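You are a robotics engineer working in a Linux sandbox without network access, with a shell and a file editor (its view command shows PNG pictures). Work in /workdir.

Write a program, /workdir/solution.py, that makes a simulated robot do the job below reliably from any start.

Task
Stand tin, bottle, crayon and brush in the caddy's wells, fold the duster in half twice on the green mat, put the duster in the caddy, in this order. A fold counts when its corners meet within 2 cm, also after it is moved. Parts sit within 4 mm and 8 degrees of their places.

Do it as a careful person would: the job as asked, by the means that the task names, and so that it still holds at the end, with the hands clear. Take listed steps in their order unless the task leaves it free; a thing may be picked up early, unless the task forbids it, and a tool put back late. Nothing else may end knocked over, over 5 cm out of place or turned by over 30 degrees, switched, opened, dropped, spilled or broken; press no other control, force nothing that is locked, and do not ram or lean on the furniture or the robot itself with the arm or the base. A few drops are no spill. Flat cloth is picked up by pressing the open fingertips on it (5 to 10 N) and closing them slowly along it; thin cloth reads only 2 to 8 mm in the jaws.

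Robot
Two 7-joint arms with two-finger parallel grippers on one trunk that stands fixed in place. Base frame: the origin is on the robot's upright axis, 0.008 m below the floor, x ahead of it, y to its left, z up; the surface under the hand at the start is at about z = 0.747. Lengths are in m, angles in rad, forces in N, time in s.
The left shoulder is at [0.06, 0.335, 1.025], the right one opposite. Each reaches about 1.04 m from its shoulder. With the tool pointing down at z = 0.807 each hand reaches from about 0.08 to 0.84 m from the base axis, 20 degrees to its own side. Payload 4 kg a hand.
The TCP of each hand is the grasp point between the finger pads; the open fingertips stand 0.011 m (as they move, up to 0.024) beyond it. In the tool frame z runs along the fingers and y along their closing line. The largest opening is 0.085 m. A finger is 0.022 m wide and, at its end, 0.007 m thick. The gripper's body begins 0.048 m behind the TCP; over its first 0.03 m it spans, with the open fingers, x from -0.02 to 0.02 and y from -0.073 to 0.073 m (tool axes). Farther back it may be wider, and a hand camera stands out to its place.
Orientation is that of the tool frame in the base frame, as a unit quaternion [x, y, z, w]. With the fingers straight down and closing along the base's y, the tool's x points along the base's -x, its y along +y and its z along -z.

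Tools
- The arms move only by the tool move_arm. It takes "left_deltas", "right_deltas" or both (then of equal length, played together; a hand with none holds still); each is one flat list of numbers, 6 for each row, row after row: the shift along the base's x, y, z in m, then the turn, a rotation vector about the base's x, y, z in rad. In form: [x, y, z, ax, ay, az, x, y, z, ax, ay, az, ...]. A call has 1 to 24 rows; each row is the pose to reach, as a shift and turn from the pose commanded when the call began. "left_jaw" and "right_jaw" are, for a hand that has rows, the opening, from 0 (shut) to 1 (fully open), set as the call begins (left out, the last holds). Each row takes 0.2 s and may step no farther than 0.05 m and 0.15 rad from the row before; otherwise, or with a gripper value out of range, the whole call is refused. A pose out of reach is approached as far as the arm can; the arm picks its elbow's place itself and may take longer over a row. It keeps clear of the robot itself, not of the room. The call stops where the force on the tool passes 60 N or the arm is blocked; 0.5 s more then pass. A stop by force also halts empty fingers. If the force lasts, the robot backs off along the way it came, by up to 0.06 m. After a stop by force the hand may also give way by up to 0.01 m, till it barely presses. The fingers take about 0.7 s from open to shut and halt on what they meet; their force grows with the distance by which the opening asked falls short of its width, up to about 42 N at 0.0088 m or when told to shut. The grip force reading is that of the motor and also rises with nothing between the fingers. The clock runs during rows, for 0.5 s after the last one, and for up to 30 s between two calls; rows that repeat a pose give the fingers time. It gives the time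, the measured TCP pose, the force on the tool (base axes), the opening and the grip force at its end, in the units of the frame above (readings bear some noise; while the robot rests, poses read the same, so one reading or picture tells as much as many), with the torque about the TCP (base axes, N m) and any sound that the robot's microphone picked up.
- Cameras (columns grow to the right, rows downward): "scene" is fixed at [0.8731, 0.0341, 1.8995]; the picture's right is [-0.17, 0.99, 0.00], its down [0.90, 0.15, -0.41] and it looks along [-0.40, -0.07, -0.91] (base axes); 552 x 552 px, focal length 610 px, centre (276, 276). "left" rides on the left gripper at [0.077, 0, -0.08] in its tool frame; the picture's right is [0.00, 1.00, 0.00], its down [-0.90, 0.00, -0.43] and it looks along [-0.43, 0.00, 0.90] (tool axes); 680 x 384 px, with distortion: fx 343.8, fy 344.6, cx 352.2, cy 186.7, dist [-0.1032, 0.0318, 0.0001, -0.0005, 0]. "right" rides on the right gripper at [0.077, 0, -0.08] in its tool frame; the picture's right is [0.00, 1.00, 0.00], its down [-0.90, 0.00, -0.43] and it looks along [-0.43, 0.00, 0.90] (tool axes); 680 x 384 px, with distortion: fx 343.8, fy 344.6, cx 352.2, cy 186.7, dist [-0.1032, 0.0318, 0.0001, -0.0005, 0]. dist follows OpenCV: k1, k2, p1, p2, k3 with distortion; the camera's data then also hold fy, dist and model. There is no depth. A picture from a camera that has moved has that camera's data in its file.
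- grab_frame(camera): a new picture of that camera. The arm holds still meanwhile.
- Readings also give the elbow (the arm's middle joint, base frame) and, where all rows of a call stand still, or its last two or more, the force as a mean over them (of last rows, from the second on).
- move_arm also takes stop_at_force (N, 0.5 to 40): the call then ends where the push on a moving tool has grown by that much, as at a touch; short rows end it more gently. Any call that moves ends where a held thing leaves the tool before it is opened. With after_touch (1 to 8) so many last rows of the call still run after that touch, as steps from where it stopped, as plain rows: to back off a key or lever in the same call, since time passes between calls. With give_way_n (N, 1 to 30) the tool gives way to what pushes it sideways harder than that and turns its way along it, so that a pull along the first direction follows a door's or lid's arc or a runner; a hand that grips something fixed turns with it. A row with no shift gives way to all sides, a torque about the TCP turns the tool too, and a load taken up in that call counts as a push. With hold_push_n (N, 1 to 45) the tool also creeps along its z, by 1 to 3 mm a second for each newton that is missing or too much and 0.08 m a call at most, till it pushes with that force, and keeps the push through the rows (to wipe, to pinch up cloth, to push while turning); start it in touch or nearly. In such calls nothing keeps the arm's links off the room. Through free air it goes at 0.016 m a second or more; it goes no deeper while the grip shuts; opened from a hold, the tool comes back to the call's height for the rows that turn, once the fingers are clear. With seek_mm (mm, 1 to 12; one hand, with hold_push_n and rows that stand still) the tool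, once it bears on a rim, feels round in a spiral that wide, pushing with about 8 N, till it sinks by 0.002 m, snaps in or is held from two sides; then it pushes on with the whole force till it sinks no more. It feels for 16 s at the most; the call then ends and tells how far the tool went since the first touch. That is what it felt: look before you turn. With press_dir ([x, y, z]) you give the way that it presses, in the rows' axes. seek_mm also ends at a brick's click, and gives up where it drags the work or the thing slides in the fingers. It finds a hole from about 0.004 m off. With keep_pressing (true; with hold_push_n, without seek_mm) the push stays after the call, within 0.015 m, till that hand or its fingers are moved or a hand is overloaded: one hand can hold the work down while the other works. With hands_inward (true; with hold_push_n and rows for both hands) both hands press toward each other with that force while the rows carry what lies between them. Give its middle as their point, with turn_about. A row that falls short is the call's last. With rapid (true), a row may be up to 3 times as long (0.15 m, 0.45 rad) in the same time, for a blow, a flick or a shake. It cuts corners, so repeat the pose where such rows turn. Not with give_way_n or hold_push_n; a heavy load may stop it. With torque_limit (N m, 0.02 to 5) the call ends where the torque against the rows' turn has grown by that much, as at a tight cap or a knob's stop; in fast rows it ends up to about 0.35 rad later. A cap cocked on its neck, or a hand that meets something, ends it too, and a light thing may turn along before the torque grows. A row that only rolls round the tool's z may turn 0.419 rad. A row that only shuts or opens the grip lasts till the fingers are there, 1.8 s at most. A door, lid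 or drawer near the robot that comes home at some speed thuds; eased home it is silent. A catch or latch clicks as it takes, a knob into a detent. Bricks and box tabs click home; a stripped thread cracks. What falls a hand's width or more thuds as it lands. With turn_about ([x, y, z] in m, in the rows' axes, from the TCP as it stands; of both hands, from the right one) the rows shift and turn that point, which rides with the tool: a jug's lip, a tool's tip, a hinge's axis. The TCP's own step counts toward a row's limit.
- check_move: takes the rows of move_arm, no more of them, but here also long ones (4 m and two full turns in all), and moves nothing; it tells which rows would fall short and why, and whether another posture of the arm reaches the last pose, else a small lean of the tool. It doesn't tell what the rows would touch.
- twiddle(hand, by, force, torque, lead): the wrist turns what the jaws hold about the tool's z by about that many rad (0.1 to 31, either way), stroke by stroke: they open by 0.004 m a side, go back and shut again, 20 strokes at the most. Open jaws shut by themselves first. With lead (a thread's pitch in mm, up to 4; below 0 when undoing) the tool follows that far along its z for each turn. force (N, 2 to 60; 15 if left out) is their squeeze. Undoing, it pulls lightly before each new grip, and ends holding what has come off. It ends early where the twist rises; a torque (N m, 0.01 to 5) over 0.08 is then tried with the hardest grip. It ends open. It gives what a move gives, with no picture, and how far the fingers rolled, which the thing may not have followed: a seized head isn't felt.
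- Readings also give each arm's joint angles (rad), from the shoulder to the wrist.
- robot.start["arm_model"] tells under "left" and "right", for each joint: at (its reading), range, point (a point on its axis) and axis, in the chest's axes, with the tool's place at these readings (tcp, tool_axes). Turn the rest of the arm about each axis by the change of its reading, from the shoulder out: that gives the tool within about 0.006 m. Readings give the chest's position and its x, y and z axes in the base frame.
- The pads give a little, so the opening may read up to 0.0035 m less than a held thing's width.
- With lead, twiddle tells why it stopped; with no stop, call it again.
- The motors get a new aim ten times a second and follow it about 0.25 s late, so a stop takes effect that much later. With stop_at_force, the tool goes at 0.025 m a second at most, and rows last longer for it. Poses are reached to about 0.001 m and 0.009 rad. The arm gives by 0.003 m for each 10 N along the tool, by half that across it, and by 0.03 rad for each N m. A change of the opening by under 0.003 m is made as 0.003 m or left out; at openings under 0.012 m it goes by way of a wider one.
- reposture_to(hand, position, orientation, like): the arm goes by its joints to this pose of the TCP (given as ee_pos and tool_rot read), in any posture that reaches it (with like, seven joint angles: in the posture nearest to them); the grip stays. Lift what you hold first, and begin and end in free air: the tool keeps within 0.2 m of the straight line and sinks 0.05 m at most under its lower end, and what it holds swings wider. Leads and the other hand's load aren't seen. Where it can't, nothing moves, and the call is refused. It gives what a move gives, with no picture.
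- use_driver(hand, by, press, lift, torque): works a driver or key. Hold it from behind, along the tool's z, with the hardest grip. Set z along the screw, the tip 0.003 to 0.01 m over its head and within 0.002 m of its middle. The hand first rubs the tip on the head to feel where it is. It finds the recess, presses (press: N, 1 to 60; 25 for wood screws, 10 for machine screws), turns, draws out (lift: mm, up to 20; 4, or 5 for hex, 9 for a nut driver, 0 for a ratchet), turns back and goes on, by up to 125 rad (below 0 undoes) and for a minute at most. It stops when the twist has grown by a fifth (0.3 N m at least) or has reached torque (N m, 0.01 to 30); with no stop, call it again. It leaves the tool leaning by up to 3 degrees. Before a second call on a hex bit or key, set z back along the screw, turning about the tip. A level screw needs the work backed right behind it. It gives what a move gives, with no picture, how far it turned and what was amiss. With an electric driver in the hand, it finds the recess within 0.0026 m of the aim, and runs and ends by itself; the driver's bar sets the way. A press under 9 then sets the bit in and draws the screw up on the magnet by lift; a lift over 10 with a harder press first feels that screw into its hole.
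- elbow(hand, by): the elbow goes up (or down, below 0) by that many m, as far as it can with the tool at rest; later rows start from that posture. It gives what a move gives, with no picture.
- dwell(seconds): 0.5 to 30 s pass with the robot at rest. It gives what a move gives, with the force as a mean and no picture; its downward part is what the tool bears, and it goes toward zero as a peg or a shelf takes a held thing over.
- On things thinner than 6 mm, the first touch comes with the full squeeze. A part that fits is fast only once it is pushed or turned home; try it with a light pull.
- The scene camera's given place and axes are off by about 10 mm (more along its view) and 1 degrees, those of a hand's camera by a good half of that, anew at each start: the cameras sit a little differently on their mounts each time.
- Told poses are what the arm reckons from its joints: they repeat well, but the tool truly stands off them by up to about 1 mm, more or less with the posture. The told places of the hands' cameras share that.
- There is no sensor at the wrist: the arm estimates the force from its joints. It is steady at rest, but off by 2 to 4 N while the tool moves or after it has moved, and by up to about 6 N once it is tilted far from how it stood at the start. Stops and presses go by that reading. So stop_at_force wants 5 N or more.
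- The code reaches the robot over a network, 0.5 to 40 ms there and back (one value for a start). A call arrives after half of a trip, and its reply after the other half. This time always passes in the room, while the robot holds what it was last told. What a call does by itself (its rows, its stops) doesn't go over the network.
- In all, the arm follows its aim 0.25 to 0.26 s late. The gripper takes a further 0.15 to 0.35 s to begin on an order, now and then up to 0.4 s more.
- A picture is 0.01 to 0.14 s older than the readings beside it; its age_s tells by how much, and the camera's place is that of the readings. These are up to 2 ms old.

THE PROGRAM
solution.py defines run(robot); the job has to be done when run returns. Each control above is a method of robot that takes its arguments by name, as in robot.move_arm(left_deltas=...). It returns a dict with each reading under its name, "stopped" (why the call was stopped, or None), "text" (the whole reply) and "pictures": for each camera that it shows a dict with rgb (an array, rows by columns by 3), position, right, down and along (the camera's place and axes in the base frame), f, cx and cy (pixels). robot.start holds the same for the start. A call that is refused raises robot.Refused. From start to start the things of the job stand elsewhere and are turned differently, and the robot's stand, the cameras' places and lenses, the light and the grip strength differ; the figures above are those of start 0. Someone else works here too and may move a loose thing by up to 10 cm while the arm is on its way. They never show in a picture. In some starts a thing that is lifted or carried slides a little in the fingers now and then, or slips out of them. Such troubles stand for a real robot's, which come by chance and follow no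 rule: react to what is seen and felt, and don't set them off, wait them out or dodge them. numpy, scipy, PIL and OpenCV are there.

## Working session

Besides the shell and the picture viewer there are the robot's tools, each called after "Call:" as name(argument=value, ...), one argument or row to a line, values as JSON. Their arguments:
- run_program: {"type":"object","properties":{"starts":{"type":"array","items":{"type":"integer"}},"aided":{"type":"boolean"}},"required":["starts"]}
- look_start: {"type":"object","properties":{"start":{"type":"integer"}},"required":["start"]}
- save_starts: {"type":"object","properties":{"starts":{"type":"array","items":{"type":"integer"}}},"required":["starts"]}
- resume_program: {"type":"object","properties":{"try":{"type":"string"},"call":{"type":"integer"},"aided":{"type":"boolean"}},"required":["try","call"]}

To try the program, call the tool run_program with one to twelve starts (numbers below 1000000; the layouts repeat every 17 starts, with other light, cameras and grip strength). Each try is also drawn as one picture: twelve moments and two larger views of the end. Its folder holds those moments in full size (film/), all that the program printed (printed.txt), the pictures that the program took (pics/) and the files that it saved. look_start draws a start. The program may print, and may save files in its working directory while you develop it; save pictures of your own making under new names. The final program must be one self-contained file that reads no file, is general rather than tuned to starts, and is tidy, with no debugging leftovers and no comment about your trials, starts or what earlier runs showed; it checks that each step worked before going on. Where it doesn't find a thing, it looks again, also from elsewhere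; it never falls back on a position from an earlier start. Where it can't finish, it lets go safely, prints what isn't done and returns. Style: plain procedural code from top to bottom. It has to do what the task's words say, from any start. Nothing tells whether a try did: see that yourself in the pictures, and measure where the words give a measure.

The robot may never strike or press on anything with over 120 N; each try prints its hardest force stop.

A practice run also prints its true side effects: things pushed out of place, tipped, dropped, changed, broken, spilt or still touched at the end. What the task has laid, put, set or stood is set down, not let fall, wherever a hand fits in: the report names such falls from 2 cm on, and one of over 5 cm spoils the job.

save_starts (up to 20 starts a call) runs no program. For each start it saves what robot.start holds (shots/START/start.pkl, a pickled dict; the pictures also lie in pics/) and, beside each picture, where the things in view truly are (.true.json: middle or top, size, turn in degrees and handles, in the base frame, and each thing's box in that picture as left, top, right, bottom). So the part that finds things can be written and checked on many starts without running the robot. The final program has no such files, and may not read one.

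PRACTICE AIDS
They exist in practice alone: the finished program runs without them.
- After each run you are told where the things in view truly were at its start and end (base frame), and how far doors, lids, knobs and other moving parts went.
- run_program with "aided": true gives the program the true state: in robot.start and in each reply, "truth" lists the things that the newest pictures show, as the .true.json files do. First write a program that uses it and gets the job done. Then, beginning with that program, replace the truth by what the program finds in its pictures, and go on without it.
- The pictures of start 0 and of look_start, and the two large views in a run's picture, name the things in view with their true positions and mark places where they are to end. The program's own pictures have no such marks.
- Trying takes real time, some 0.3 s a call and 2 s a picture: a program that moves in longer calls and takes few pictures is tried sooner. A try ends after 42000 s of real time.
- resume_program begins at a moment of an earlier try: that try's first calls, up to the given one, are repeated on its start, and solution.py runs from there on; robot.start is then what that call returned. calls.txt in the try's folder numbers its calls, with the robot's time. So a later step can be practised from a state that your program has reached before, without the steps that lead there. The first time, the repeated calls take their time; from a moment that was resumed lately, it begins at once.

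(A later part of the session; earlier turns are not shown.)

```bash
cd /workdir/dev; cat a_motion.py b_vision.py
```

```text
import cv2
import numpy as np
from scipy import ndimage
from scipy.optimize import least_squares
from scipy.spatial.transform import Rotation

HANDS = ("left", "right")
SHOULDER = {"left": np.array([0.06, 0.335, 1.025]), "right": np.array([0.06, -0.335, 1.025])}
SENSE = {"left": -1.0, "right": 1.0}
UP = np.array([0.0, 0.0, 1.0])
JAW = 0.085
UPPER_ARM, FOREARM, WRIST_BACK = 0.4208, 0.3143, 0.3095

TABLE_GUESS = 0.745
MAT_HALF = np.array([0.338, 0.42])
CADDY_HALF = np.array([0.114, 0.147])
CADDY_TOP, WELL_FLOOR, TRAY_FLOOR = 0.026, 0.012, 0.005
TRAY, TRAY_HALF = np.array([0.0, -0.033, 0.0]), 0.108
WELL_ROW = 0.114
SIDE = 0.314
PINCH = 0.034
SCOOP = 0.75
PRESS = dict(hold_push_n=7, press_dir=[0, 0, -1])

# well: its place along the caddy's row; rim: that well's outline; core: half the rectangle that the
# profile is swept round; profile: (height, radius, colour of the band that begins there), from the foot up.
THINGS = {
    "tin": dict(well=-0.0797, rim=(0, 0, 0.025), core=(0, 0), profile=[
        (0, 0.0224, "metal"), (0.003, 0.0241, "yellow"), (0.0178, 0.0239, "metal"), (0.0285, 0.0238, "metal")]),
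    "bottle": dict(well=-0.0177, rim=(0, 0, 0.018), core=(0, 0), profile=[
        (0, 0.0168, "brown"), (0.0174, 0.0173, "white"), (0.0438, 0.0172, "brown"), (0.052, 0.0166, "brown"),
        (0.062, 0.0075, "brown"), (0.066, 0.010, "black"), (0.078, 0.010, "grey")]),
    "crayon": dict(well=0.0343, rim=(0, 0, 0.010), core=(0, 0), profile=[
        (0, 0.009, "orange"), (0.0169, 0.0093, "white"), (0.0414, 0.0092, "orange"), (0.057, 0.009, "orange"), (0.066, 0.0036, "orange")]),
    "brush": dict(well=0.0903, rim=(0.013, 0.026, 0), core=(0.022, 0.009), profile=[
        (0, 0.0006, "black"), (0.0173, 0.003, "tan"), (0.032, 0.003, "tan")]),
}

S = {}


def unit(v):
    v = np.asarray(v, float)
    return v / (np.linalg.norm(v, axis=-1, keepdims=True) + 1e-12)


def heading(angle):
    return np.array([np.cos(angle), np.sin(angle), 0.0])


def bearing(v):
    return float(np.arctan2(v[1], v[0]))


def wrap(angle, period=2 * np.pi):
    return (angle + period / 2) % period - period / 2


def turn(vector):
    return Rotation.from_rotvec(vector).as_matrix()


def at_height(point, height):
    return np.array([point[0], point[1], S["table"] + height])


def tool_axes(yaw, lean=0.0, roll=0.0):
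    """Tool pointing down with its camera on the side `yaw`; `lean` swings the fingertips to that side."""
    return turn([0, 0, yaw]) @ turn([0, -lean, 0]) @ turn([roll, 0, 0]) @ np.diag([1.0, -1.0, -1.0])


def tip_reach(width):
    """How far the fingertips stand beyond the TCP at this opening."""
    return np.sqrt(0.0575 ** 2 - (width / 2 - 0.0055) ** 2) - 0.033


def tool_pose(hand):
    return np.array(S["now"][hand + "_ee_pos"]), Rotation.from_quat(S["now"][hand + "_tool_rot"]).as_matrix()


def opening(hand):
    return S["now"][hand + "_gripper_width"]


def split_turn(axes):
    """The yaw of the tool and the swing that takes it out of the vertical."""
    swing = np.cross(-UP, axes[:, 2])
    swing = unit(swing) * np.arctan2(np.linalg.norm(swing), -axes[2, 2])
    return bearing(turn(-swing) @ axes[:, 0]), swing


def wrist_yaw(hand):
    """The tool's yaw, counted on through the turns that the last joint has made."""
    yaw = split_turn(tool_pose(hand)[1])[0]
    joints = S["now"][hand + "_joint angles"]
    rough = bearing(tool_pose(hand)[0] - SHOULDER[hand]) + SENSE[hand] * (joints[6] + 0.25)
    return rough + wrap(yaw - rough)


def is_at(hand, place, axes):
    now, held = tool_pose(hand)
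    return np.linalg.norm(now - place) < 0.008 and np.abs(held - axes).max() < 0.05


def waymarks(hand, path):
    """The hand's pose and those of the path as (x, y, z, yaw, swing), the yaw taking the way round that the wrist allows."""
    place, axes = tool_pose(hand)
    marks = [np.r_[place, wrist_yaw(hand), split_turn(axes)[1]]]
    for place, axes in path:
        yaw, swing = split_turn(axes)
        middle = bearing(place - SHOULDER[hand]) + SENSE[hand] * 0.25
        change = wrap(yaw - marks[-1][3])
        marks.append(np.r_[place, marks[-1][3] + change if abs(change) < 0.3 else middle + wrap(yaw - middle), swing])
    return marks


def pose_at(mark):
    return mark[:3], turn(mark[4:]) @ tool_axes(mark[3])


def move(speed=0.2, jaws=None, wait=0, **named):
    """Take each named hand through its list of (position, axes); other names go to move_arm as they are.

    Tells whether the hands got there."""
    paths = {hand: named.pop(hand) for hand in HANDS if hand in named}
    begin = {hand: tool_pose(hand) for hand in paths}
    keys = {hand: waymarks(hand, path) for hand, path in paths.items()}
    rows = {hand: [] for hand in paths}
    for leg in range(len(next(iter(paths.values())))):
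        steps = {hand: keys[hand][leg + 1] - keys[hand][leg] for hand in paths}
        count = max(max(np.linalg.norm(d[:3]) / (0.2 * speed), (abs(d[3]) + np.linalg.norm(d[4:])) / 0.14) for d in steps.values())
        count = max(1, int(np.ceil(count)))
        for hand in paths:
            rows[hand] += [keys[hand][leg] + steps[hand] * i / count for i in range(1, count + 1)]
    for hand in paths:
        rows[hand] += [keys[hand][-1]] * wait
        rows[hand] = [pose_at(mark) for mark in rows[hand]]
    for first in range(0, len(rows[hand]), 24):
        call = dict(named)
        for hand in paths:
            part = rows[hand][first:first + 24]
            call[hand + "_deltas"] = [float(v) for place, axes in part for v in
                                      np.r_[place - begin[hand][0], Rotation.from_matrix(axes @ begin[hand][1].T).as_rotvec()]]
            begin[hand] = part[-1]
            if jaws and hand in jaws:
                call[hand + "_jaw"] = float(np.clip(jaws[hand] / JAW, 0, 1))
        S["now"] = S["robot"].move_arm(**call)
        trace(paths)  # DBG
        pressing = "hold_push_n" in named
        if S["now"]["stopped"] or not (pressing or all(is_at(hand, *begin[hand]) for hand in paths)):
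            [say('  !stop' if S["now"]["stopped"] else '  !short %s' % begin[hand][0].round(3), hand) for hand in paths if (sys._getframe(1).f_code.co_name != 'pinch' if not S["now"]["stopped"] else 'as was asked' not in S["now"]["stopped"])]  # DBG
            return False
    return True


def go(hand, place, axes, width=None, **options):
    return move(jaws=None if width is None else {hand: width}, **{hand: [(place, axes)]}, **options)


def shift(hand, by, **options):
    place, axes = tool_pose(hand)
    return go(hand, place + by, axes, **options)


def set_jaw(hand, width, wait=4, **options):
    return shift(hand, 0.0, width=width, wait=wait, **options)


def arm_angles(hand, place, axes):
    """The elbow's bend and the wrist's roll, bend and twist at this tool pose, with the elbow up."""
    to_wrist = place - WRIST_BACK * axes[:, 2] - SHOULDER[hand]
    length, out = np.linalg.norm(to_wrist), bearing(to_wrist)
    elbow = np.arccos(np.clip((length ** 2 - UPPER_ARM ** 2 - FOREARM ** 2) / (2 * UPPER_ARM * FOREARM), -1, 1))
    slope = np.arcsin(to_wrist[2] / length) - np.arcsin(UPPER_ARM * np.sin(elbow) / length)
    forearm, side = np.cos(slope) * heading(out) + np.sin(slope) * UP, heading(out + np.pi / 2)
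    hinge = unit(np.cross(forearm, axes[:, 2]))
    return (elbow, np.arctan2(np.cross(side, hinge) @ forearm, side @ hinge), np.arccos(forearm @ axes[:, 2]),
            np.arctan2(axes[:, 0] @ hinge, axes[:, 0] @ np.cross(axes[:, 2], hinge)))


def in_reach(hand, place, axes):
    """Whether the arm gets there with its elbow bent and its wrist bent down, off the stops."""
    elbow, roll, bend, _ = arm_angles(hand, place, axes)
    return 0.47 < elbow < 2.3 and abs(roll) < 1.7 and 0.25 < bend < 1.8


def outward(hand, place, lean):
    """The swing that leans the fingertips away from this hand's shoulder."""
    return turn(lean * np.cross(heading(bearing(place - SHOULDER[hand])), UP))


def reaching(hand, place, axes):
    """These axes, leaned outward or inward as little as lets the arm reach the place."""
    leaned = [outward(hand, place, lean) @ axes for lean in sorted(np.arange(-8, 18) * 0.05, key=abs)]
    return next((each for each in leaned if in_reach(hand, place, each)), axes)


def viewpoint(hand, target, distance, yaw=None, lean=0.0):
    """A tool pose from which the hand's camera sees the target clear of the fingers."""
    yaw = bearing(target - SHOULDER[hand]) if yaw is None else yaw
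    for more in sorted(np.arange(-6, 18) * 0.05, key=lambda each: abs(each - lean) + (each > 0.84)):
        axes = outward(hand, target, more) @ tool_axes(yaw)
        place = target - axes @ (np.array([0.077, 0, -0.08]) + distance * unit([-0.33, 0, 0.944]))
        place[2] = max(place[2], S["table"] + 0.135)
        if in_reach(hand, place, axes):
            break
    return place, axes


def is_cramped(hand):
    """Whether the arm has drifted into a posture with its elbow down or its wrist bent over."""
    joints = S["now"][hand + "_joint angles"]
    return joints[5] < 0.1 or max(abs(joints[2]), abs(joints[4])) > 1.9


def reposture(hand, place, axes):
    """Go to a pose by the joints, into the posture with the elbow up and the wrist bent down."""
    out = bearing(place - SHOULDER[hand])
    like = [SENSE[hand] * out, 0.8, 0.0, 1.2, 0.0, 1.1, SENSE[hand] * wrap(split_turn(axes)[0] - out) - 0.25]
    try:
        S["now"] = S["robot"].reposture_to(hand=hand, position=place.tolist(), like=like,
                                           orientation=Rotation.from_matrix(axes).as_quat().tolist())
        say('  !reposture', hand)  # DBG
    except S["robot"].Refused:
        pass


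def travel(hand, place, axes, width=None):
    """Take an empty hand to a pose by a way over all that stands on the mat."""
    now, held = tool_pose(hand)
    clear = S["table"] + 0.135
    if now[2] < clear - 0.005:
        go(hand, at_height(now, 0.135), reaching(hand, at_height(now, 0.135), held))
    over = np.array([place[0], place[1], max(place[2], clear)])
    if is_cramped(hand) or not go(hand, over, axes, width, speed=0.24, wait=1) and not S["now"]["stopped"]:
        reposture(hand, over + 0.04 * UP, axes)
        return go(hand, place, axes, width, wait=1)
    return is_at(hand, place, axes) or go(hand, place, axes, wait=1)


def travel_both(poses, width):
    """Take both empty hands to their poses at once, so that neither stands in the other's way."""
    low = {hand: at_height(tool_pose(hand)[0], 0.135) for hand in HANDS if tool_pose(hand)[0][2] < S["table"] + 0.13}
    if low:
        move(**{hand: [(place, reaching(hand, place, tool_pose(hand)[1]))] for hand, place in low.items()})
    if any(map(is_cramped, HANDS)) or not move(speed=0.24, jaws={hand: width for hand in HANDS}, wait=1, **{hand: [poses[hand]] for hand in HANDS}):
        park("left")
        for hand in HANDS[::-1]:
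            travel(hand, *poses[hand], width)


def settle(hand, place, axes):
    """Bring the hand to a pose close by as exactly as it reads."""
    for _ in range(3):
        go(hand, place, axes, speed=0.08, wait=2)
        if np.linalg.norm((tool_pose(hand)[0] - place)[:2]) < 0.0004:
            break


def park(hand):
    """Put a hand out of the other's way."""
    place, axes = at_height([0.30, -0.56 * SENSE[hand]], 0.32), tool_axes(0.0)
    if not is_at(hand, place, axes):
        travel(hand, place, axes, JAW)


def other_hand(hand):
    return HANDS[hand == "left"]


# ---------------------------------------------------------------- pictures

def look(camera):
    """A new picture, with the pose of the hand that took it."""
    reply = S["robot"].grab_frame(camera=camera)
    view = dict(reply["pictures"][camera], camera=camera)
    view["hands"] = {hand: tool_pose(hand) + (opening(hand),) for hand in HANDS}
    keep(view, reply)  # DBG
    return view


def camera_pose(view):
    """The camera's place and axes (as rows), corrected for how it sits on its mount."""
    mount = S["mount"][view["camera"]]
    axes = np.array([view["right"], view["down"], view["along"]])
    return view["position"] + mount[:3] @ axes, turn(mount[3:]).T @ axes


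def lens(view):
    matrix = np.array([[view["f"], 0, view["cx"] - 0.5], [0, view.get("fy", view["f"]), view["cy"] - 0.5], [0, 0, 1]])
    return matrix, np.array(view.get("dist", np.zeros(5)), float)


def project(view, points):
    place, axes = camera_pose(view)
    matrix, (k1, k2, p1, p2, k3) = lens(view)
    local = (np.asarray(points) - place) @ axes.T
    depth = np.maximum(local[..., 2], 0.005)
    x, y = np.clip(local[..., 0] / depth, -3, 3), np.clip(local[..., 1] / depth, -3, 3)
    r = x * x + y * y
    bulge = 1 + r * (k1 + r * (k2 + r * k3))
    return np.stack([matrix[0, 2] + matrix[0, 0] * (x * bulge + 2 * p1 * x * y + p2 * (r + 2 * x * x)),
                     matrix[1, 2] + matrix[1, 1] * (y * bulge + 2 * p2 * x * y + p1 * (r + 2 * y * y))], -1)


def sample(image, pixels):
    """The image's values at these pixels, zero outside it."""
    grid = np.asarray(pixels, np.float32)
    flat = grid.reshape(-1, 2)
    padded = np.pad(flat, ((0, -len(flat) % 1024), (0, 0))).reshape(-1, 1024, 2)
    values = cv2.remap(np.asarray(image, np.float32), padded, None, cv2.INTER_LINEAR)
    return values.reshape((-1,) + image.shape[2:])[:len(flat)].reshape(grid.shape[:-1] + image.shape[2:])


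def finger_parts(width):
    """The gripper as convex pieces, in tool axes."""
    tip, inner = tip_reach(width), width / 2
    levels = [(0.011, inner, inner + 0.008, tip), (0.011, inner, inner + 0.016, tip - 0.016), (0.012, inner, inner + 0.018, tip - 0.036)]
    links = [(0.015, inner, inner + 0.034, tip - 0.036), (0.02, inner, inner + 0.036, tip - 0.045), (0.02, 0.0, 0.073, -0.07), (0.02, 0.0, 0.073, -0.08)]
    return [np.array([[sx * x, side * y, z] for x, y0, y1, z in part for sx in (-1, 1) for y in (y0, y1)])
            for side in (-1, 1) for part in (levels, links)]


def unhidden(view):
    """1 where no gripper stands in the way in this picture."""
    if "unhidden" not in view:
        hidden = np.zeros(view["rgb"].shape[:2], np.uint8)
        for hand, (place, axes, width) in view["hands"].items():
            parts = finger_parts(width)
            if hand != view["camera"]:
                parts += [np.array([[x, y, z] for x in (-0.045, 0.095) for y in (-0.05, 0.05) for z in (-0.07, -0.36)])]
            for part in parts:
                points = place + part @ axes.T
                if hand == view["camera"] or ((points - view["position"]) @ view["along"]).min() > 0.02:
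                    cv2.fillConvexPoly(hidden, cv2.convexHull(project(view, points).astype(np.int32)), 1)
        view["unhidden"] = 1.0 - cv2.dilate(hidden, np.ones((9, 9))).astype(np.float32)
    return view["unhidden"]


def colours(view):
    """Masks of the colours that the mat and the things of the job have."""
    if "colours" not in view:
        rgb = cv2.GaussianBlur(view["rgb"].astype(np.float32) / 255, (0, 0), 0.7)
        hue, sat, value = cv2.split(cv2.cvtColor(rgb, cv2.COLOR_RGB2HSV))
        hue = np.where(hue > 330, hue - 360, hue)
        green = (hue > 80) & (hue < 168) & (sat > 0.1)
        level = np.median(value[green]) if green.sum() > 2000 else 0.5
        view["colours"] = {
            "green": green & (value > 0.3 * level),
            "yellow": (hue > 41) & (hue < 72) & ((sat > 0.45) | (sat > 0.15) & (value > 1.3 * level)),
            "cloth": (hue > 38) & (hue < 70) & (sat > 0.15),
            "tan": np.where(value < 0.97, (hue > 29) & (hue < 46), (hue > 35) & (hue < 58)) & (sat > 0.28) & (value > 0.9 * level),
            "caddy": (hue > 10) & (hue < 33) & (sat > 0.25),
            "brown": (hue > 2) & (hue < 36) & (sat > 0.3) & (value < 1.2 * level),
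            "orange": (hue > 5) & (hue < 28) & (sat > 0.35) & (value > 0.85 * level),
            "white": (sat < 0.22) & (value > 1.15 * level) & ~(green & (value < 1.5 * level)) | (sat < 0.1) & (value > 0.9 * level),
            "grey": (sat < 0.35) & ~green,
            "black": (value < 0.9 * level) & (sat < 0.42) & ~green | (value < 0.35 * level)}
        view["colours"]["metal"] = view["colours"]["white"] | view["colours"]["grey"] & (value > 0.8 * level)
    return view["colours"]


def level_grid(centre, half, step, height):
    """A square of points at this height over the mat; rows run along x, columns along y."""
    offsets = np.arange(-half, half, step)
    x, y = np.meshgrid(centre[0] + offsets, centre[1] + offsets, indexing="ij")
    return np.stack([x, y, np.full_like(x, S["table"] + height)], -1)


def colour_map(views, colour, grid):
    """For each grid point, the share of the views that show it in this colour, and whether any shows it."""
    hits, seen = 0.0, 0.0
    for view in views:
        pixels = project(view, grid)
        hits = hits + sample(colours(view)[colour] * unhidden(view), pixels)
        seen = seen + sample(unhidden(view), pixels)
    return hits / np.maximum(seen, 0.5), seen > 0.5


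def largest_patch(mask):
    labels, count = ndimage.label(mask)
    return labels == 1 + np.argmax(np.bincount(labels.ravel())[1:]) if count else np.zeros(mask.shape, bool)


def local(frame, points):
    """Base points in a level frame (x, y, yaw) that lies on the mat."""
    return (np.asarray(points) - at_height(frame, 0)) @ turn([0, 0, frame[2]])


def placed(frame, points):
    """Points of a level frame (x, y, yaw) in the base frame."""
    return at_height(frame, 0) + np.asarray(points, float) @ turn([0, 0, frame[2]]).T


def find_edges(image, pixels, normals, reach, falling=False):
    """The clearest colour step within `reach` pixels along each normal, and its size."""
    offsets = np.arange(-reach - 1.5, reach + 1.51, 0.5)
    across = normals[:, None] * offsets[:, None]
    along = normals[:, None, ::-1] * [1, -1]
    profile = sum(sample(image, pixels[:, None] + across + k * along) for k in (-1, 0, 1)) / 3
    steps = profile[:, :-4] - profile[:, 4:]
    steps = steps if falling else np.linalg.norm(steps, axis=-1)
    offsets = offsets[2:-2]
    peaks = (steps[:, 1:-1] >= steps[:, :-2]) & (steps[:, 1:-1] >= steps[:, 2:])
    liking = np.sqrt(np.maximum(steps[:, 1:-1], 0)) * peaks * np.exp(-0.5 * (offsets[1:-1] / reach) ** 2)
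    best, each = 1 + liking.argmax(1), np.arange(len(pixels))
    before, size, after = steps[each, best - 1], steps[each, best], steps[each, best + 1]
    fine = np.clip(0.25 * (after - before) / np.maximum(2 * size - before - after, 1e-3), -0.25, 0.25)
    return pixels + normals * (offsets[best] + fine)[:, None], size * (liking.max(1) > 0)


def picture_normals(view, points, tangents):
    """Where the points fall in the picture, and the direction to the right of their tangents there."""
    pixels = project(view, points)
    return pixels, unit(project(view, points + 0.0005 * tangents) - pixels)[:, ::-1] * [-1, 1]


# ---------------------------------------------------------------- mat, caddy and cameras

def outline(half_x, half_y, radius, z, spacing):
    """Points and tangents anticlockwise round a rectangle whose corners are rounded with this radius."""
    points, tangents = [], []
    for quarter, (sx, sy) in enumerate([(1, 1), (-1, 1), (-1, -1), (1, -1)]):
        corner = np.array([sx * half_x, sy * half_y, z])
        count = int(np.ceil(radius * np.pi / 2 / spacing))
        for angle in (quarter + (np.arange(count) + 0.5) / max(count, 1)) * np.pi / 2:
            points.append(corner + radius * heading(angle))
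            tangents.append(heading(angle + np.pi / 2))
        length = 2 * (half_y if quarter % 2 else half_x)
        count = int(length / spacing)
        for part in (np.arange(count) + 0.5) / max(count, 1):
            tangents.append(heading((quarter + 2) * np.pi / 2))
            points.append(corner + radius * heading((quarter + 1) * np.pi / 2) + part * length * tangents[-1])
    return np.array(points), np.array(tangents)


def caddy_edges():
    """The edges of the caddy's top face, each with the face on the left of its tangent."""
    points, tangents = outline(*CADDY_HALF, 0, CADDY_TOP, 0.008)
    holes = [(TRAY, outline(TRAY_HALF, TRAY_HALF, 0, CADDY_TOP, 0.008))]
    holes += [([thing["well"], WELL_ROW, 0], outline(*thing["rim"], CADDY_TOP, 0.003)) for thing in THINGS.values()]
    return (np.vstack([points] + [rim[0] + centre for centre, rim in holes]),
            np.vstack([tangents] + [-rim[1] for _, rim in holes]))


def match_caddy(view, frame, search):
    """The caddy's edges in this picture, sought up to `search` pixels from where the frame puts them."""
    points, tangents = caddy_edges()
    pixels, normals = picture_normals(view, placed(frame, points), tangents @ turn([0, 0, frame[2]]).T)
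    red = view["rgb"][..., 0].astype(np.float32)
    soft = cv2.GaussianBlur(red, (0, 0), 1.2)
    slopes = np.dstack(np.gradient(soft)[::-1]) * unhidden(view)[..., None]
    arms = pixels - np.median(pixels, 0)
    steps = np.arange(-search, search + 1, 2.0)
    shifts = np.stack(np.meshgrid(steps, steps), -1).reshape(-1, 1, 2)
    warps = [(0, 0)] if search < 15 else [(grow, twist) for grow in (-0.06, -0.03, 0, 0.03, 0.06) for twist in (-0.015, 0.015)]
    best = -1.0
    for grow, twist in warps:
        warped = pixels + grow * arms + twist * arms[:, ::-1] * [-1, 1]
        scores = np.clip(-(sample(slopes, warped[::2] + shifts) * normals[::2]).sum(-1), 0, 6).sum(1)
        if scores.max() > best:
            best, guess = scores.max(), warped + shifts[scores.argmax()]
    x, y = np.clip(arms / 200, -3, 3).T
    one, zero = np.ones_like(x), np.zeros_like(x)
    flow = np.array([[one, zero, x, y, zero, zero, x * x, x * y], [zero, one, zero, zero, x, y, x * y, y * y]]).transpose(2, 0, 1)
    lever = (normals[:, :, None] * flow).sum(1)
    for reach in (5, 3, 2, 2):
        seen = (sample(unhidden(view), guess + 4 * normals) > 0.99) & (sample(unhidden(view), guess - 4 * normals) > 0.99)
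        found, size = find_edges(red, guess, normals, reach, falling=True)
        errors = ((found - guess) * normals).sum(1)
        weights = seen * (size > 7) / (1 + (3 * errors / reach) ** 2)
        guess = guess + flow @ np.linalg.solve(lever.T @ (weights[:, None] * lever) + 0.1 * np.eye(8), lever.T @ (weights * errors))
    good = seen & (size > 7) & (np.abs(errors) < 1.0)
    return dict(view=view, points=points[good], pixels=found[good], normals=normals[good], share=good.sum() / max(seen.sum(), 60))


def edge_errors(matches, frame):
    return np.concatenate([((project(m["view"], placed(frame, m["points"])) - m["pixels"]) * m["normals"]).sum(1) for m in matches])


def fit_caddy(view, frame, search):
    """The caddy's frame from its edges in this picture, and the share of them that was found."""
    match = match_caddy(view, frame, search)
    if len(match["points"]) > 20:
        frame = least_squares(lambda f: edge_errors([match], f), frame, loss="soft_l1", x_scale=0.005).x
    return frame, match["share"]


def calibrate(views, frame, felt=None):
    """Work out the cameras' mounts, the mat's height (unless it was felt) and the caddy's frame from these pictures of the caddy."""
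    cameras = sorted({view["camera"] for view in views})

    def misfit(values, matches):
        S["table"] = felt or values[3]
        S["mount"].update(zip(cameras, values[4:].reshape(-1, 6)))
        return np.r_[edge_errors(matches, values), values[4:] / np.tile(np.repeat([0.005, 0.009], 3), len(cameras)) * 2]

    values = np.concatenate([frame, [S["table"]]] + [S["mount"][camera] for camera in cameras])
    for search in (36, 16, 4):
        matches = [match for match in (match_caddy(view, values, search) for view in views) if match["share"] > 0.6]
        if len(matches) < 3:
            return None
        values = least_squares(misfit, values, args=(matches,), loss="soft_l1", f_scale=2.0, x_scale=0.005).x
        spread = np.median(np.abs(misfit(values, matches)))
    return values[:3] if spread < 0.6 and len(matches) >= len(views) - 1 else None


def rough_caddy(views):
    """The caddy's frame, but for a half turn, as that of a patch of its colour and size with green round it."""
    grid = level_grid(S["mat"], 0.6, 0.004, 0.02)
    on_mat = (np.abs(local(S["mat"], grid)[..., :2]) < MAT_HALF + 0.01).all(-1)
    wood = (colour_map(views, "caddy", grid)[0] * on_mat - colour_map(views, "green", grid)[0]).astype(np.float32)
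    best = (0.0, None)
    for yaw in np.radians(np.arange(0, 180, 2)):
        out = (np.abs(local([0, 0, yaw], level_grid([0, 0], 0.22, 0.004, 0))[..., :2]) - CADDY_HALF).max(-1)
        pattern = (out < 0) * (0.3 + (out > -0.02)) - (out > 0.004) * (out < 0.024)
        scores = cv2.filter2D(wood, -1, (pattern / np.abs(pattern).sum()).astype(np.float32), borderType=cv2.BORDER_CONSTANT)
        if scores.max() > max(best[0], 0.3):
            best = (scores.max(), np.r_[grid.reshape(-1, 3)[scores.argmax(), :2], yaw])
    return best[1]


def find_caddy(view):
    """The caddy's frame from a picture that shows it whole, or None."""
    rough = rough_caddy([view])
    if rough is None:
        return None
    frame, share = max((fit_caddy(view, rough + [0, 0, half_turn], 20) for half_turn in (0, np.pi)), key=lambda fit: fit[1])
    return frame if share > 0.5 else None


def find_mat(views):
    """The mat's frame, from its near and its left edge: x points away from the robot."""
    grid = level_grid([0.6, 0.0], 0.9, 0.004, 0.0)
    share, seen = colour_map(views, "green", grid)
    patch = ndimage.binary_fill_holes(largest_patch(ndimage.binary_opening(share > 0.4, np.ones((4, 4)))))
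    if patch.sum() < 10000:
        return None
    border = grid[patch & ndimage.binary_dilation(seen & ~patch)]

    def straightness(yaw):
        return sum((np.histogram(line, np.arange(-1.3, 1.3, 0.008))[0] ** 2.0).sum() for line in local([0, 0, yaw], border).T[:2])

    yaw = max(np.radians(np.arange(-44.75, 45, 0.5)), key=straightness)
    spread = local([0, 0, yaw], grid[patch])
    middle = placed([0, 0, yaw], [np.percentile(spread[:, 0], 0.2) + MAT_HALF[0], np.percentile(spread[:, 1], 99.8) - MAT_HALF[1], 0])
    return np.array([middle[0], middle[1], yaw])
```

```bash
cd /workdir/dev; cat f_cloth.py h_fold.py
```

```text
# ---------------------------------------------------------------- handling cloth

def tip_pose(spot, height, axes, width=0.0):
    """The tool pose whose fingertips are over the spot, their lowest edge at this height."""
    dip = np.abs(axes[2, :2]) @ [0.011, 0.007 + width / 2]
    return at_height(spot, height + dip) - tip_reach(width) * axes[:, 2], axes


def reaching_pose(hand, spot, height, axes, width=0.0):
    """As tip_pose, the tool leaning as far as the arm needs."""
    leaned = [outward(hand, spot, lean) @ axes for lean in sorted(np.arange(-10, 20) * 0.05, key=abs)]
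    poses = [tip_pose(spot, height, each, width) for each in leaned]
    return next((pose for pose in poses if in_reach(hand, *pose) and in_reach(hand, pose[0] + 0.03 * UP, pose[1])), poses[0])


def standing(hands, by=0.0):
    return {hand: [(tool_pose(hand)[0] + by, tool_pose(hand)[1])] for hand in hands}


def hands_for(first, second):
    """The hands that reach these two places without crossing."""
    return HANDS if bearing(first + [0.2, 0, 0]) > bearing(second + [0.2, 0, 0]) else HANDS[::-1]


def level_pose(hand, spot, height, yaw):
    """A tool pose with this yaw that has both fingertips equally high over the spot, or None."""
    poses = [tip_pose(spot, height, tool_axes(yaw, lean)) for lean in sorted(np.arange(-12, 13) * 0.05, key=abs)]
    return next((pose for pose in poses if in_reach(hand, *pose) and in_reach(hand, pose[0] + 0.04 * UP, pose[1])), None)


def pinch_axes(hand, spot, ridge, spin=0.0, width=PINCH, either_way=True):
    """Tool axes that pinch a ridge with this bearing at the spot, with wrist room to turn it by `spin`; or None."""
    points, choices = obstacles(None), []
    for yaw in [ridge, ridge + np.pi][:1 + either_way]:
        twist = wrap(yaw - bearing(spot - SHOULDER[hand]))
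        twist = max(abs(twist), abs(twist + spin))
        pose = level_pose(hand, spot, 0.0, yaw)
        if pose and clearance(*pose, width, points) > 0.004:
            choices.append((0.1 * twist + 3 * max(twist - 2.2, 0) + 0.2 * SENSE[hand] * pose[1][1, 0], pose[1]))
    return min(choices, key=lambda choice: choice[0], default=(0, None))[1]


def fingertips(hand):
    place, axes = tool_pose(hand)
    return place + tip_reach(0) * axes[:, 2]


def holds_cloth(hand):
    return 0.0012 < opening(hand) < 0.02


def pinch(grips, width=PINCH):
    """Press the open fingertips down at each hand's (spot, axes), close them along the cloth and lift a little.

    Tells whether the hands hold the cloth."""
    for height, speed in ((0.03, 0.15), (0.0045, 0.05)):
        if not move(speed=speed, jaws=dict.fromkeys(grips, width),
                    **{hand: [tip_pose(spot, height + 2 * ground(spot), axes, width)] for hand, (spot, axes) in grips.items()}):
            return False
    places = {hand: tool_pose(hand)[0] for hand in grips}
    for step in [width] + list(np.arange(width - 0.008, 0.012, -0.008)) + [0.0]:
        move(wait=5 if step in (width, 0.0) else 1, jaws=dict.fromkeys(grips, step), **dict(PRESS, hold_push_n=10 if width > 0.06 else 7),
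             **{hand: [(np.r_[places[hand][:2], tool_pose(hand)[0][2]], grips[hand][1])] for hand in grips})
    move(speed=0.05, wait=1, **standing(grips, 0.018 * UP))
    print('   pinched', {hand: (grips[hand][0][:2].round(3).tolist(), opening(hand)) for hand in grips})  # DBG
    return all(map(holds_cloth, grips))


def release(hands, stroke=np.zeros(3)):
    """Open the fingers a little, stroke the ridge that they held down along `stroke`, and lift them off the cloth."""
    move(jaws=dict.fromkeys(hands, 0.016), wait=4, **standing(hands, 0.003 * UP))
    move(speed=0.08, **{hand: [reaching_pose(hand, fingertips(hand) + part * stroke, height, tool_pose(hand)[1], 0.016)
                               for part, height in ((0.3, 0.008), (1, 0.008), (1, 0.05))] for hand in hands})


def unpinch(hands, floor=0.0, mode='P44', out=None):
    """Press the pinched cloth down and open the fingers along it, which draws the pinched ridge flat."""
    press, width = mode[0] == 'P', PINCH if mode == 'P44' else 0.022
    poses = {hand: level_pose(hand, fingertips(hand), floor + 0.004 - 0.003 * (not press), split_turn(tool_pose(hand)[1])[0]) for hand in hands}
    if all(poses.values()) and move(speed=0.05, **{hand: [pose] for hand, pose in poses.items()}):
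        if press:
            move(wait=3, **PRESS, **standing(hands))
        move(wait=4, jaws=dict.fromkeys(hands, width), **(PRESS if press else {}), **standing(hands))
        move(speed=0.1, **standing(hands, 0.04 * UP))
        if mode == 'T':
            move(wait=3, jaws=dict.fromkeys(hands, 0.004), **standing(hands, -0.012 * out))
            move(speed=0.05, **standing(hands, -0.03 * UP))
            move(speed=0.04, **standing(hands, 0.02 * out - 0.008 * UP))
            move(wait=3, **PRESS, **standing(hands))
            move(speed=0.1, **standing(hands, 0.04 * UP))
            move(wait=1, jaws=dict.fromkeys(hands, 0.044), **standing(hands))
    else:
        release(hands)


def take_cloth(ridges, spin, width=PINCH, either_way=True):
    """Pinch up a ridge at each hand's (spot, bearing), with wrist room to turn it by `spin`. Tells whether the hands hold it."""
    grips = {hand: (spot, pinch_axes(hand, spot, ridge, spin, width, either_way)) for hand, (spot, ridge) in ridges.items()}
    if any(axes is None for _, axes in grips.values()):
        print('   no axes', ridges)  # DBG
        return False
    poses = {hand: reaching_pose(hand, spot, 0.11, axes) for hand, (spot, axes) in grips.items()}
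    if len(poses) > 1:
        travel_both(poses, width)
    for hand, pose in poses.items():
        if not is_at(hand, *pose) and not travel(hand, *pose, width):
            return False
    return pinch(grips, width)


def carry_cloth(hands, steps, slack=0.0, **options):
    """Carry the pinched cloth through steps of (middle of the grips, height, turn from now, swing). Tells whether the hands held.

    Hands that are close together lean apart."""
    middle = np.mean([fingertips(hand) for hand in hands], 0)
    paths = {hand: [] for hand in hands}
    for hand in hands:
        for centre, height, spin, swing in steps:
            arm = turn(spin * UP) @ (fingertips(hand) - middle) * [1, 1, 0]
            apart = 0.3 * (np.linalg.norm(arm) < 0.08) * np.cross(UP, unit(arm))
            axes = turn(swing + apart) @ tool_axes(split_turn(tool_pose(hand)[1])[0] + spin)
            paths[hand].append(reaching_pose(hand, centre + arm - slack / 2 * unit(arm), height, axes))
    return move(**paths, **options) and all(map(holds_cloth, hands))


def hang_up(hands, spin, place, height, slack=0.0):
    """Lift the pinched cloth to this height over the place, turning it by `spin`. Tells whether the hands held."""
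    middle = np.mean([fingertips(hand) for hand in hands], 0)
    steps = [(middle + part * (place - middle), height, part * spin, 0.0) for part in np.linspace(0, 1, 5)]
    return carry_cloth(hands, steps, slack, speed=0.14, wait=4)


def lay_out(hands, spin, end, direction, length, roll=0.0, floor=0.0, slack=0.0, over=0.0):
    """Lift the pinched cloth till this length of it hangs, turn it by `spin`, and draw it down along `direction`.

    The middle of the grips comes down at `end`, with the fingertips pointing back by `roll`. Tells whether they held."""
    drops = [(end - back * direction, floor + height, 0.0, rolled * roll * np.cross(UP, direction)) for back, height, rolled in (
        (length + 0.08, length + 0.025, 0), (length + 0.06, length + 0.005, 0), (length, length - 0.02, 0),
        (length / 2, length / 2, 0.5), (0.015, 0.025, 0.9), (0, 0.01, 1))]
    return hang_up(hands, spin, drops[0][0], drops[0][1] + over, slack) and carry_cloth(hands, drops, speed=0.1, wait=1)


def touch_pose(hand, spot, height):
    """The tool pose that has the shut fingertips at this height over the spot, with the camera on the hand's own side."""
    return reaching_pose(hand, spot, height, tool_axes(S["work"][2] - SENSE[hand] * np.pi / 2))


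def drag(ways):
    """Press the shut fingertips on the cloth and draw it over the mat; `ways` has a start and an end for each hand."""
    starts = {hand: [touch_pose(hand, way[0], height) for height in (0.05, 0.02, 0.01, 0.004)] for hand, way in ways.items()}
    if move(speed=0.15, jaws=dict.fromkeys(ways, 0.0), **starts):
        move(wait=3, **PRESS, **standing(ways))
        move(speed=0.06, **PRESS, **{hand: [touch_pose(hand, way[1], 0.0015)] for hand, way in ways.items()})
    move(speed=0.12, **standing(ways, 0.045 * UP))


# ---------------------------------------------------------------- folding the duster

def bounds(sight, along):
    """The middle of the smallest rectangle round the outline, that of its axes which is nearest to `along`, and its size along and across that."""
    angle = np.radians(cv2.minAreaRect((1000 * sight["line"][:, :2]).astype(np.float32))[2])
    frame = [0, 0, bearing(along) + wrap(angle - bearing(along), np.pi / 2)]
    points = local(frame, sight["line"])
    return placed(frame, (points.min(0) + points.max(0)) / 2), heading(frame[2]), np.ptp(points, axis=0)[:2]


def fold_once(tips):
    """Lift the open duster by its middle line, so that its halves hang together, and lay them down as one.

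    The crease comes toward the robot, and the right hand keeps hold of it. Gives the sight of it and the way the crease faces, or None."""
    centre = placed(S["work"], [-0.02, np.clip(0.12 - S["work"][1], 0, 0.09), 0])
    middles = (tips + np.roll(tips, 1, 0)) / 2
    k = np.argmax(local(S["work"], middles)[:, 1])
    line = middles[k] - middles[k - 2]
    along, crease = unit(line + np.cross(UP, middles[k - 1] - middles[k - 3])), -heading(bearing(centre + [0.2, 0, 0]))
    spin = wrap(bearing(crease) - np.pi / 2 - bearing(along))
    ridges = {hand: (tips.mean(0) - SENSE[hand] * (line @ along / 2 - 0.035) * along, bearing(along)) for hand in HANDS}
    if not (take_cloth(ridges, spin, either_way=False) and lay_out(HANDS, spin, centre + 0.06 * crease, crease, SIDE / 2 - 0.02, roll=0.45)):
        return None
    release(["left"], 0.045 * crease)
    travel("left", *overlook("left", centre), JAW)
    sight = read_duster([look("left")], centre, 0.36)
    if sight["area"] < 0.38 * SIDE ** 2:
        return None
    _, crease, size = bounds(sight, crease)
    print('FOLD1', size.round(3), 'area %.3f' % (sight["area"] / SIDE ** 2), gaps())  # DBG
    return (sight, crease) if np.hypot(2 * size[0] - SIDE, size[1] - SIDE) < 0.03 else None


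def farthest(line, out):
    """The tip of an outline along `out`; where two layers end a little apart, the point between their tips."""
    return np.mean([line[np.argmax(line @ heading(bearing(out) + aside))] for aside in (-0.5, 0.5)], 0)


def corner_of(hand, near, first, second):
    """The outermost corner of the layers near this place along two directions, from the hand's camera; or None."""
    line = read_duster([look(hand)], near, 0.08)["line"]
    if not len(line):
        return None
    line = line[np.linalg.norm(line - line[np.argmax(line @ (first + second))], axis=1) < 0.035]
    return at_height((line @ first).max() * first + (line @ second).max() * second, 0)


def corner_on_pad(hand, out):
    """How far the corner that lies on the finger toward `out` reaches up its pad, and beyond its middle; or None."""
    (place, axes), view = tool_pose(hand), look(hand)
    beyond, depth = [each.ravel() for each in np.meshgrid(np.arange(-0.004, 0.045, 0.0005), np.arange(0.004, 0.04, 0.0005))]
    pad = np.stack([beyond, np.full_like(depth, np.sign(axes[:, 1] @ out) * (opening(hand) / 2 - 0.002)), tip_reach(opening(hand)) - depth], 1)
    cloth = sample(colours(view)["cloth"], project(view, place + pad @ axes.T)) > 0.9
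    k = np.argmax(np.where(cloth, beyond + depth, -1))
    return (depth[k], beyond[k]) if cloth.sum() > 100 else None


def scoop_pose(spot, along, out, height=0.002, width=JAW):
    """The tool pose that leans toward `out`, with its camera toward `along` and its lower fingertip at the spot."""
    axes = turn(SCOOP * np.cross(UP, out)) @ tool_axes(bearing(along))
    return tip_pose(spot - width / 2 * np.cos(SCOOP) * out, height, axes, width)


def scoop_jaws(hand, spot, along, out, width):
    """Bring the jaws to this opening in steps, the lower finger staying at the spot."""
    for step in np.linspace(opening(hand), width, int(abs(width - opening(hand)) / 0.015) + 2)[1:]:
        if step > opening(hand):
            go(hand, *scoop_pose(spot, along, out, 0.004, step))
        set_jaw(hand, step, wait=2 if step else 4)
        go(hand, *scoop_pose(spot, along, out, 0.004, step))


def trace_crease(corner, along, out):
    """Let the crease run through the right hand's opened fingers up to this corner, and close on it there."""
    spot = corner - 0.016 * out - 0.018 * along
    held = at_height(fingertips("right"), 0)
    scoop_jaws("right", held, along, out, 0.028)
    go("right", *scoop_pose((held + spot) / 2, along, out, width=0.028), speed=0.06, wait=1); S['oc']('crease', "right")  # DBG
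    if not go("right", *scoop_pose(spot - 0.05 * along, along, out, width=0.028), speed=0.06, wait=1):
        return False
    corner = corner_of("right", corner, along, out)
    if corner is None:
        return False
    spot += ((corner - spot) @ along - 0.018) * along
    go("right", *scoop_pose(spot, along, out, width=0.028), speed=0.04, wait=1)
    S['oc']('crease', "right")  # DBG
    scoop_jaws("right", spot, along, out, 0.0)
    return holds_cloth("right")


def trace_hem(spot, corner, along, out):
    """Slip a finger of the left hand under the hem where it is raised, run it along to the corner, and close on both layers.

    Gives where the corner is in the fingers, as corner_on_pad does."""
    way_in = [scoop_pose(spot + step, along, out, height) for step, height in (
        (0.08 * out, 0.1), (0.06 * out, 0.02), (0.04 * out, 0.002), (0.0, 0.002), (0.025 * along, 0.002))]
    if not (travel("left", *way_in[0], JAW) and move(speed=0.07, wait=1, left=way_in[1:])):
        return None
    corner = corner_of("left", corner, along, out)
    if corner is None:
        return None
    spot = corner - 0.012 * along - 0.015 * out
    grip = go("left", *scoop_pose(spot, along, out), speed=0.04, wait=1) and corner_on_pad("left", out)
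    S['oc']('traced %s' % mm(grip or 0), "left")  # DBG
    if grip:
        scoop_jaws("left", spot, along, out, 0.0)
    return grip if holds_cloth("left") else None


def fold_again(sight, crease):
    """Take the left end of the halved duster by its crease and its loose corners, and turn that half over onto the other.

    Gives the tip at which the four corners meet and the way it points, or None."""
    way, v = np.cross(UP, crease), S['v']
    closed, loose, target = [farthest(sight["line"], unit(out)) for out in (crease - way, -crease - way, way - crease)]
    frame = [*target[:2], bearing(way)]  # DBG
    def oc(tag, hand='scene'):  # DBG
        peek() if hand == 'scene' else snap(hand, fingertips(hand), 0.07)  # DBG
        print('  ', tag, mm(local(frame, tr('duster', 'own_corners'))).tolist(), [opening(h) for h in HANDS], mm(local(frame, fingertips('left'))))  # DBG
    S['oc'] = oc  # DBG

    def axes(hand, angle):
        if hand == "left":
            return turn((0.6 * np.cos(angle) + 0.15) * np.cross(way, UP)) @ tool_axes(bearing(-crease))
        return turn(0.65 * np.cross(UP, crease)) @ tool_axes(bearing(-way) - angle)

    def turn_over(marks):
        goals = {"left": target - (grip[0] + v['short']) * way + grip[1] * crease, "right": target - 0.02 * way + (SIDE / 2 - 0.028) * crease}
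        return move(speed=0.08, wait=1, **{hand: [
            reaching_pose(hand, starts[hand] + part * (goals[hand] - starts[hand]), height, axes(hand, angle))
            for part, height, angle in marks] for hand in HANDS}) and all(map(holds_cloth, HANDS))

    travel("left", *scoop_pose(closed - 0.14 * way - 0.08 * crease, -crease, -way, 0.15))
    if not trace_crease(closed, -way, crease):
        return None
    starts = {"right": fingertips("right") + 0.01 * way - 0.02 * crease}
    go("right", *reaching_pose("right", starts["right"], 0.065, axes("right", 0.3)), speed=0.05, wait=1)
    grip = trace_hem(starts["right"] - 0.018 * crease, loose, -crease, -way)
    if not grip:
        return None
    oc('closed', 'left')  # DBG
    starts["left"] = fingertips("left")
    if not turn_over([(0.15, 0.045, 1.0), (0.35, 0.085, 1.4), (0.55, 0.095, 1.9), (0.75, 0.07, 2.4), (0.88, 0.04, 2.8)]):
        return None
    target = corner_of("left", target, way, -crease)
    oc('aim %s' % mm(local(frame, target)), 'left')  # DBG
    if target is None or not turn_over([(1.0, 0.005, 3.14)]):
        return None
    oc('down', 'left')  # DBG
    set_jaw("right", 0.016)
    go("right", *reaching_pose("right", fingertips("right") + 0.02 * crease, 0.01, axes("right", 3.14), 0.016), speed=0.05)
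    go("right", *reaching_pose("right", fingertips("right") + 0.04 * crease, 0.05, axes("right", 3.14), 0.016), speed=0.05)
    oc('right off', 'left')  # DBG
    park("right")
    shift("left", 0.003 * UP, width=0.014, wait=4)
    go("left", *reaching_pose("left", fingertips("left") + v['stroke'] * way, 0.04, axes("left", 3.14), 0.016), speed=0.05)
    oc('away', 'left')  # DBG
    park("left")
    sight = see_duster(sight["line"].mean(0) + SIDE / 4 * way)
    middle, along, size = bounds(sight, way)
    print('FOLD2', size.round(3), 'area %.3f' % (sight["area"] / SIDE ** 2), gaps())  # DBG
    out = unit(along + np.cross(UP, along))
    print('   own', own(out))  # DBG
    return (sight, np.cross(along, UP)) if np.abs(size - SIDE / 2).max() < 0.018 else None


def take_folded(sight, crease):
    """Raise the folded duster's closed corner with the left hand, and take all layers of its creased side in the right."""
    way, v = np.cross(UP, crease), S['v']
    out = unit(crease - way)
    closed = farthest(sight["line"], out)
    frame = [*farthest(sight["line"], -out)[:2], bearing(way)]  # DBG
    def oc(tag, hand='scene'):  # DBG
        peek() if hand == 'scene' else snap(hand, fingertips(hand), 0.09)  # DBG
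        print('  ', tag, mm(local(frame, tr('duster', 'own_corners'))).tolist(), [opening(h) for h in HANDS])  # DBG
    level = level_pose("left", closed - v['inset'] * out, 0.0, bearing(-out))
    if not level:
        return False
    travel_both({"left": reaching_pose("left", closed - v['inset'] * out, 0.11, level[1]),
                 "right": scoop_pose(closed + 0.22 * way + 0.05 * crease, way, crease, 0.12, v["gape"])}, v["gape"])
    if not pinch({"left": (closed - v['inset'] * out, level[1])}, v['width']):
        return False
    oc('gathered', 'left')  # DBG
    held = closed - v['held'] * out
    go("left", *reaching_pose("left", held, v['lift'], turn(0.5 * np.cross(way, UP)) @ tool_axes(bearing(-out) + v['twist'])), speed=0.05)
    snap('right', closed + 0.05 * way, 0.1)  # DBG
    entry, spot = closed + 0.052 * way - 0.026 * crease, closed + 0.088 * way - 0.02 * crease
    way_in = [scoop_pose(entry + step, way, crease, height, v["gape"]) for step, height in (
        (0.05 * crease + 0.06 * way, 0.02), (0.04 * crease, 0.002), (0.0, 0.002))]
    move(speed=0.08, wait=1, right=way_in[:1]); oc('before', 'left')  # DBG
    if not (holds_cloth("left") and move(speed=0.08, wait=1, right=way_in)):
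        return False
    oc('under', 'right')  # DBG
    go("right", *scoop_pose(spot, way, crease, width=v["gape"]), speed=0.04)
    go("left", *reaching_pose("left", held + 0.015 * out, 0.012, tool_pose("left")[1]), speed=0.05)
    set_jaw("left", 0.03)
    shift("left", 0.04 * out + 0.04 * UP, speed=0.06)
    park("left")
    oc('left off', 'right')  # DBG
    scoop_jaws("right", spot, way, crease, 0.0)
    oc('closed', 'right')  # DBG
    return holds_cloth("right")


def stow_duster(sight, crease):
    """Lay the folded duster in the caddy's tray, drawing it in over the rim. Tells whether it lies there as it was folded."""
    if not take_folded(sight, crease):
        return False
    spot, length = at_height(fingertips("right"), 0), SIDE / 2 - 0.02
    if not carry_cloth(["right"], [(spot - back * crease, height, 0.0, roll * np.cross(UP, crease)) for back, height, roll in (
            (0.03, 0.07, 0.4), (0.09, length, 0.1), (0.1, length + 0.05, 0.0))], speed=0.08, wait=2):
        return False
    peek(); print('HELD', opening('right'), own(crease))  # DBG
    tray = placed(S["caddy"], TRAY)
    direction = max((heading(S["caddy"][2] + half_turn) for half_turn in (0, np.pi)), key=lambda each: -each[1] - each[0])
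    end = tray + (SIDE / 4 - 0.02) * direction
    drops = [(end - back * direction, TRAY_FLOOR + height, 0.0, roll * np.cross(UP, direction)) for back, height, roll in (
        (length + 0.08, length + 0.04, 0), (length + 0.08, length + 0.002, 0), (length + 0.02, length - 0.005, 0),
        (length / 2 + 0.02, length / 2 + 0.01, 0.2), (0.02, 0.035, 0.35), (0, 0.008, 0.35))]
    if not (hang_up(["right"], wrap(bearing(direction) - bearing(crease)), drops[0][0], length + 0.05) and carry_cloth(["right"], drops, speed=0.08, wait=1)):
        return False
    snap('right', fingertips('right'), 0.12); print('LAID', opening('right'), own(direction))  # DBG
    shift("right", 0.003 * UP, width=0.016, wait=4)
    shift("right", 0.012 * direction + 0.04 * UP, speed=0.05)
    sight = see_duster(tray)
    size, reach = bounds(sight, direction)[2], np.abs(local(S["caddy"], sight["line"]) - TRAY)[:, :2].max()
    print('STOWED', size.round(3), 'area %.3f' % (sight["area"] / SIDE ** 2), gaps(), round(reach, 3))  # DBG
    print('   own', own(direction))  # DBG
    return np.abs(size - SIDE / 2).max() < 0.025 and reach < TRAY_HALF + 0.008
```

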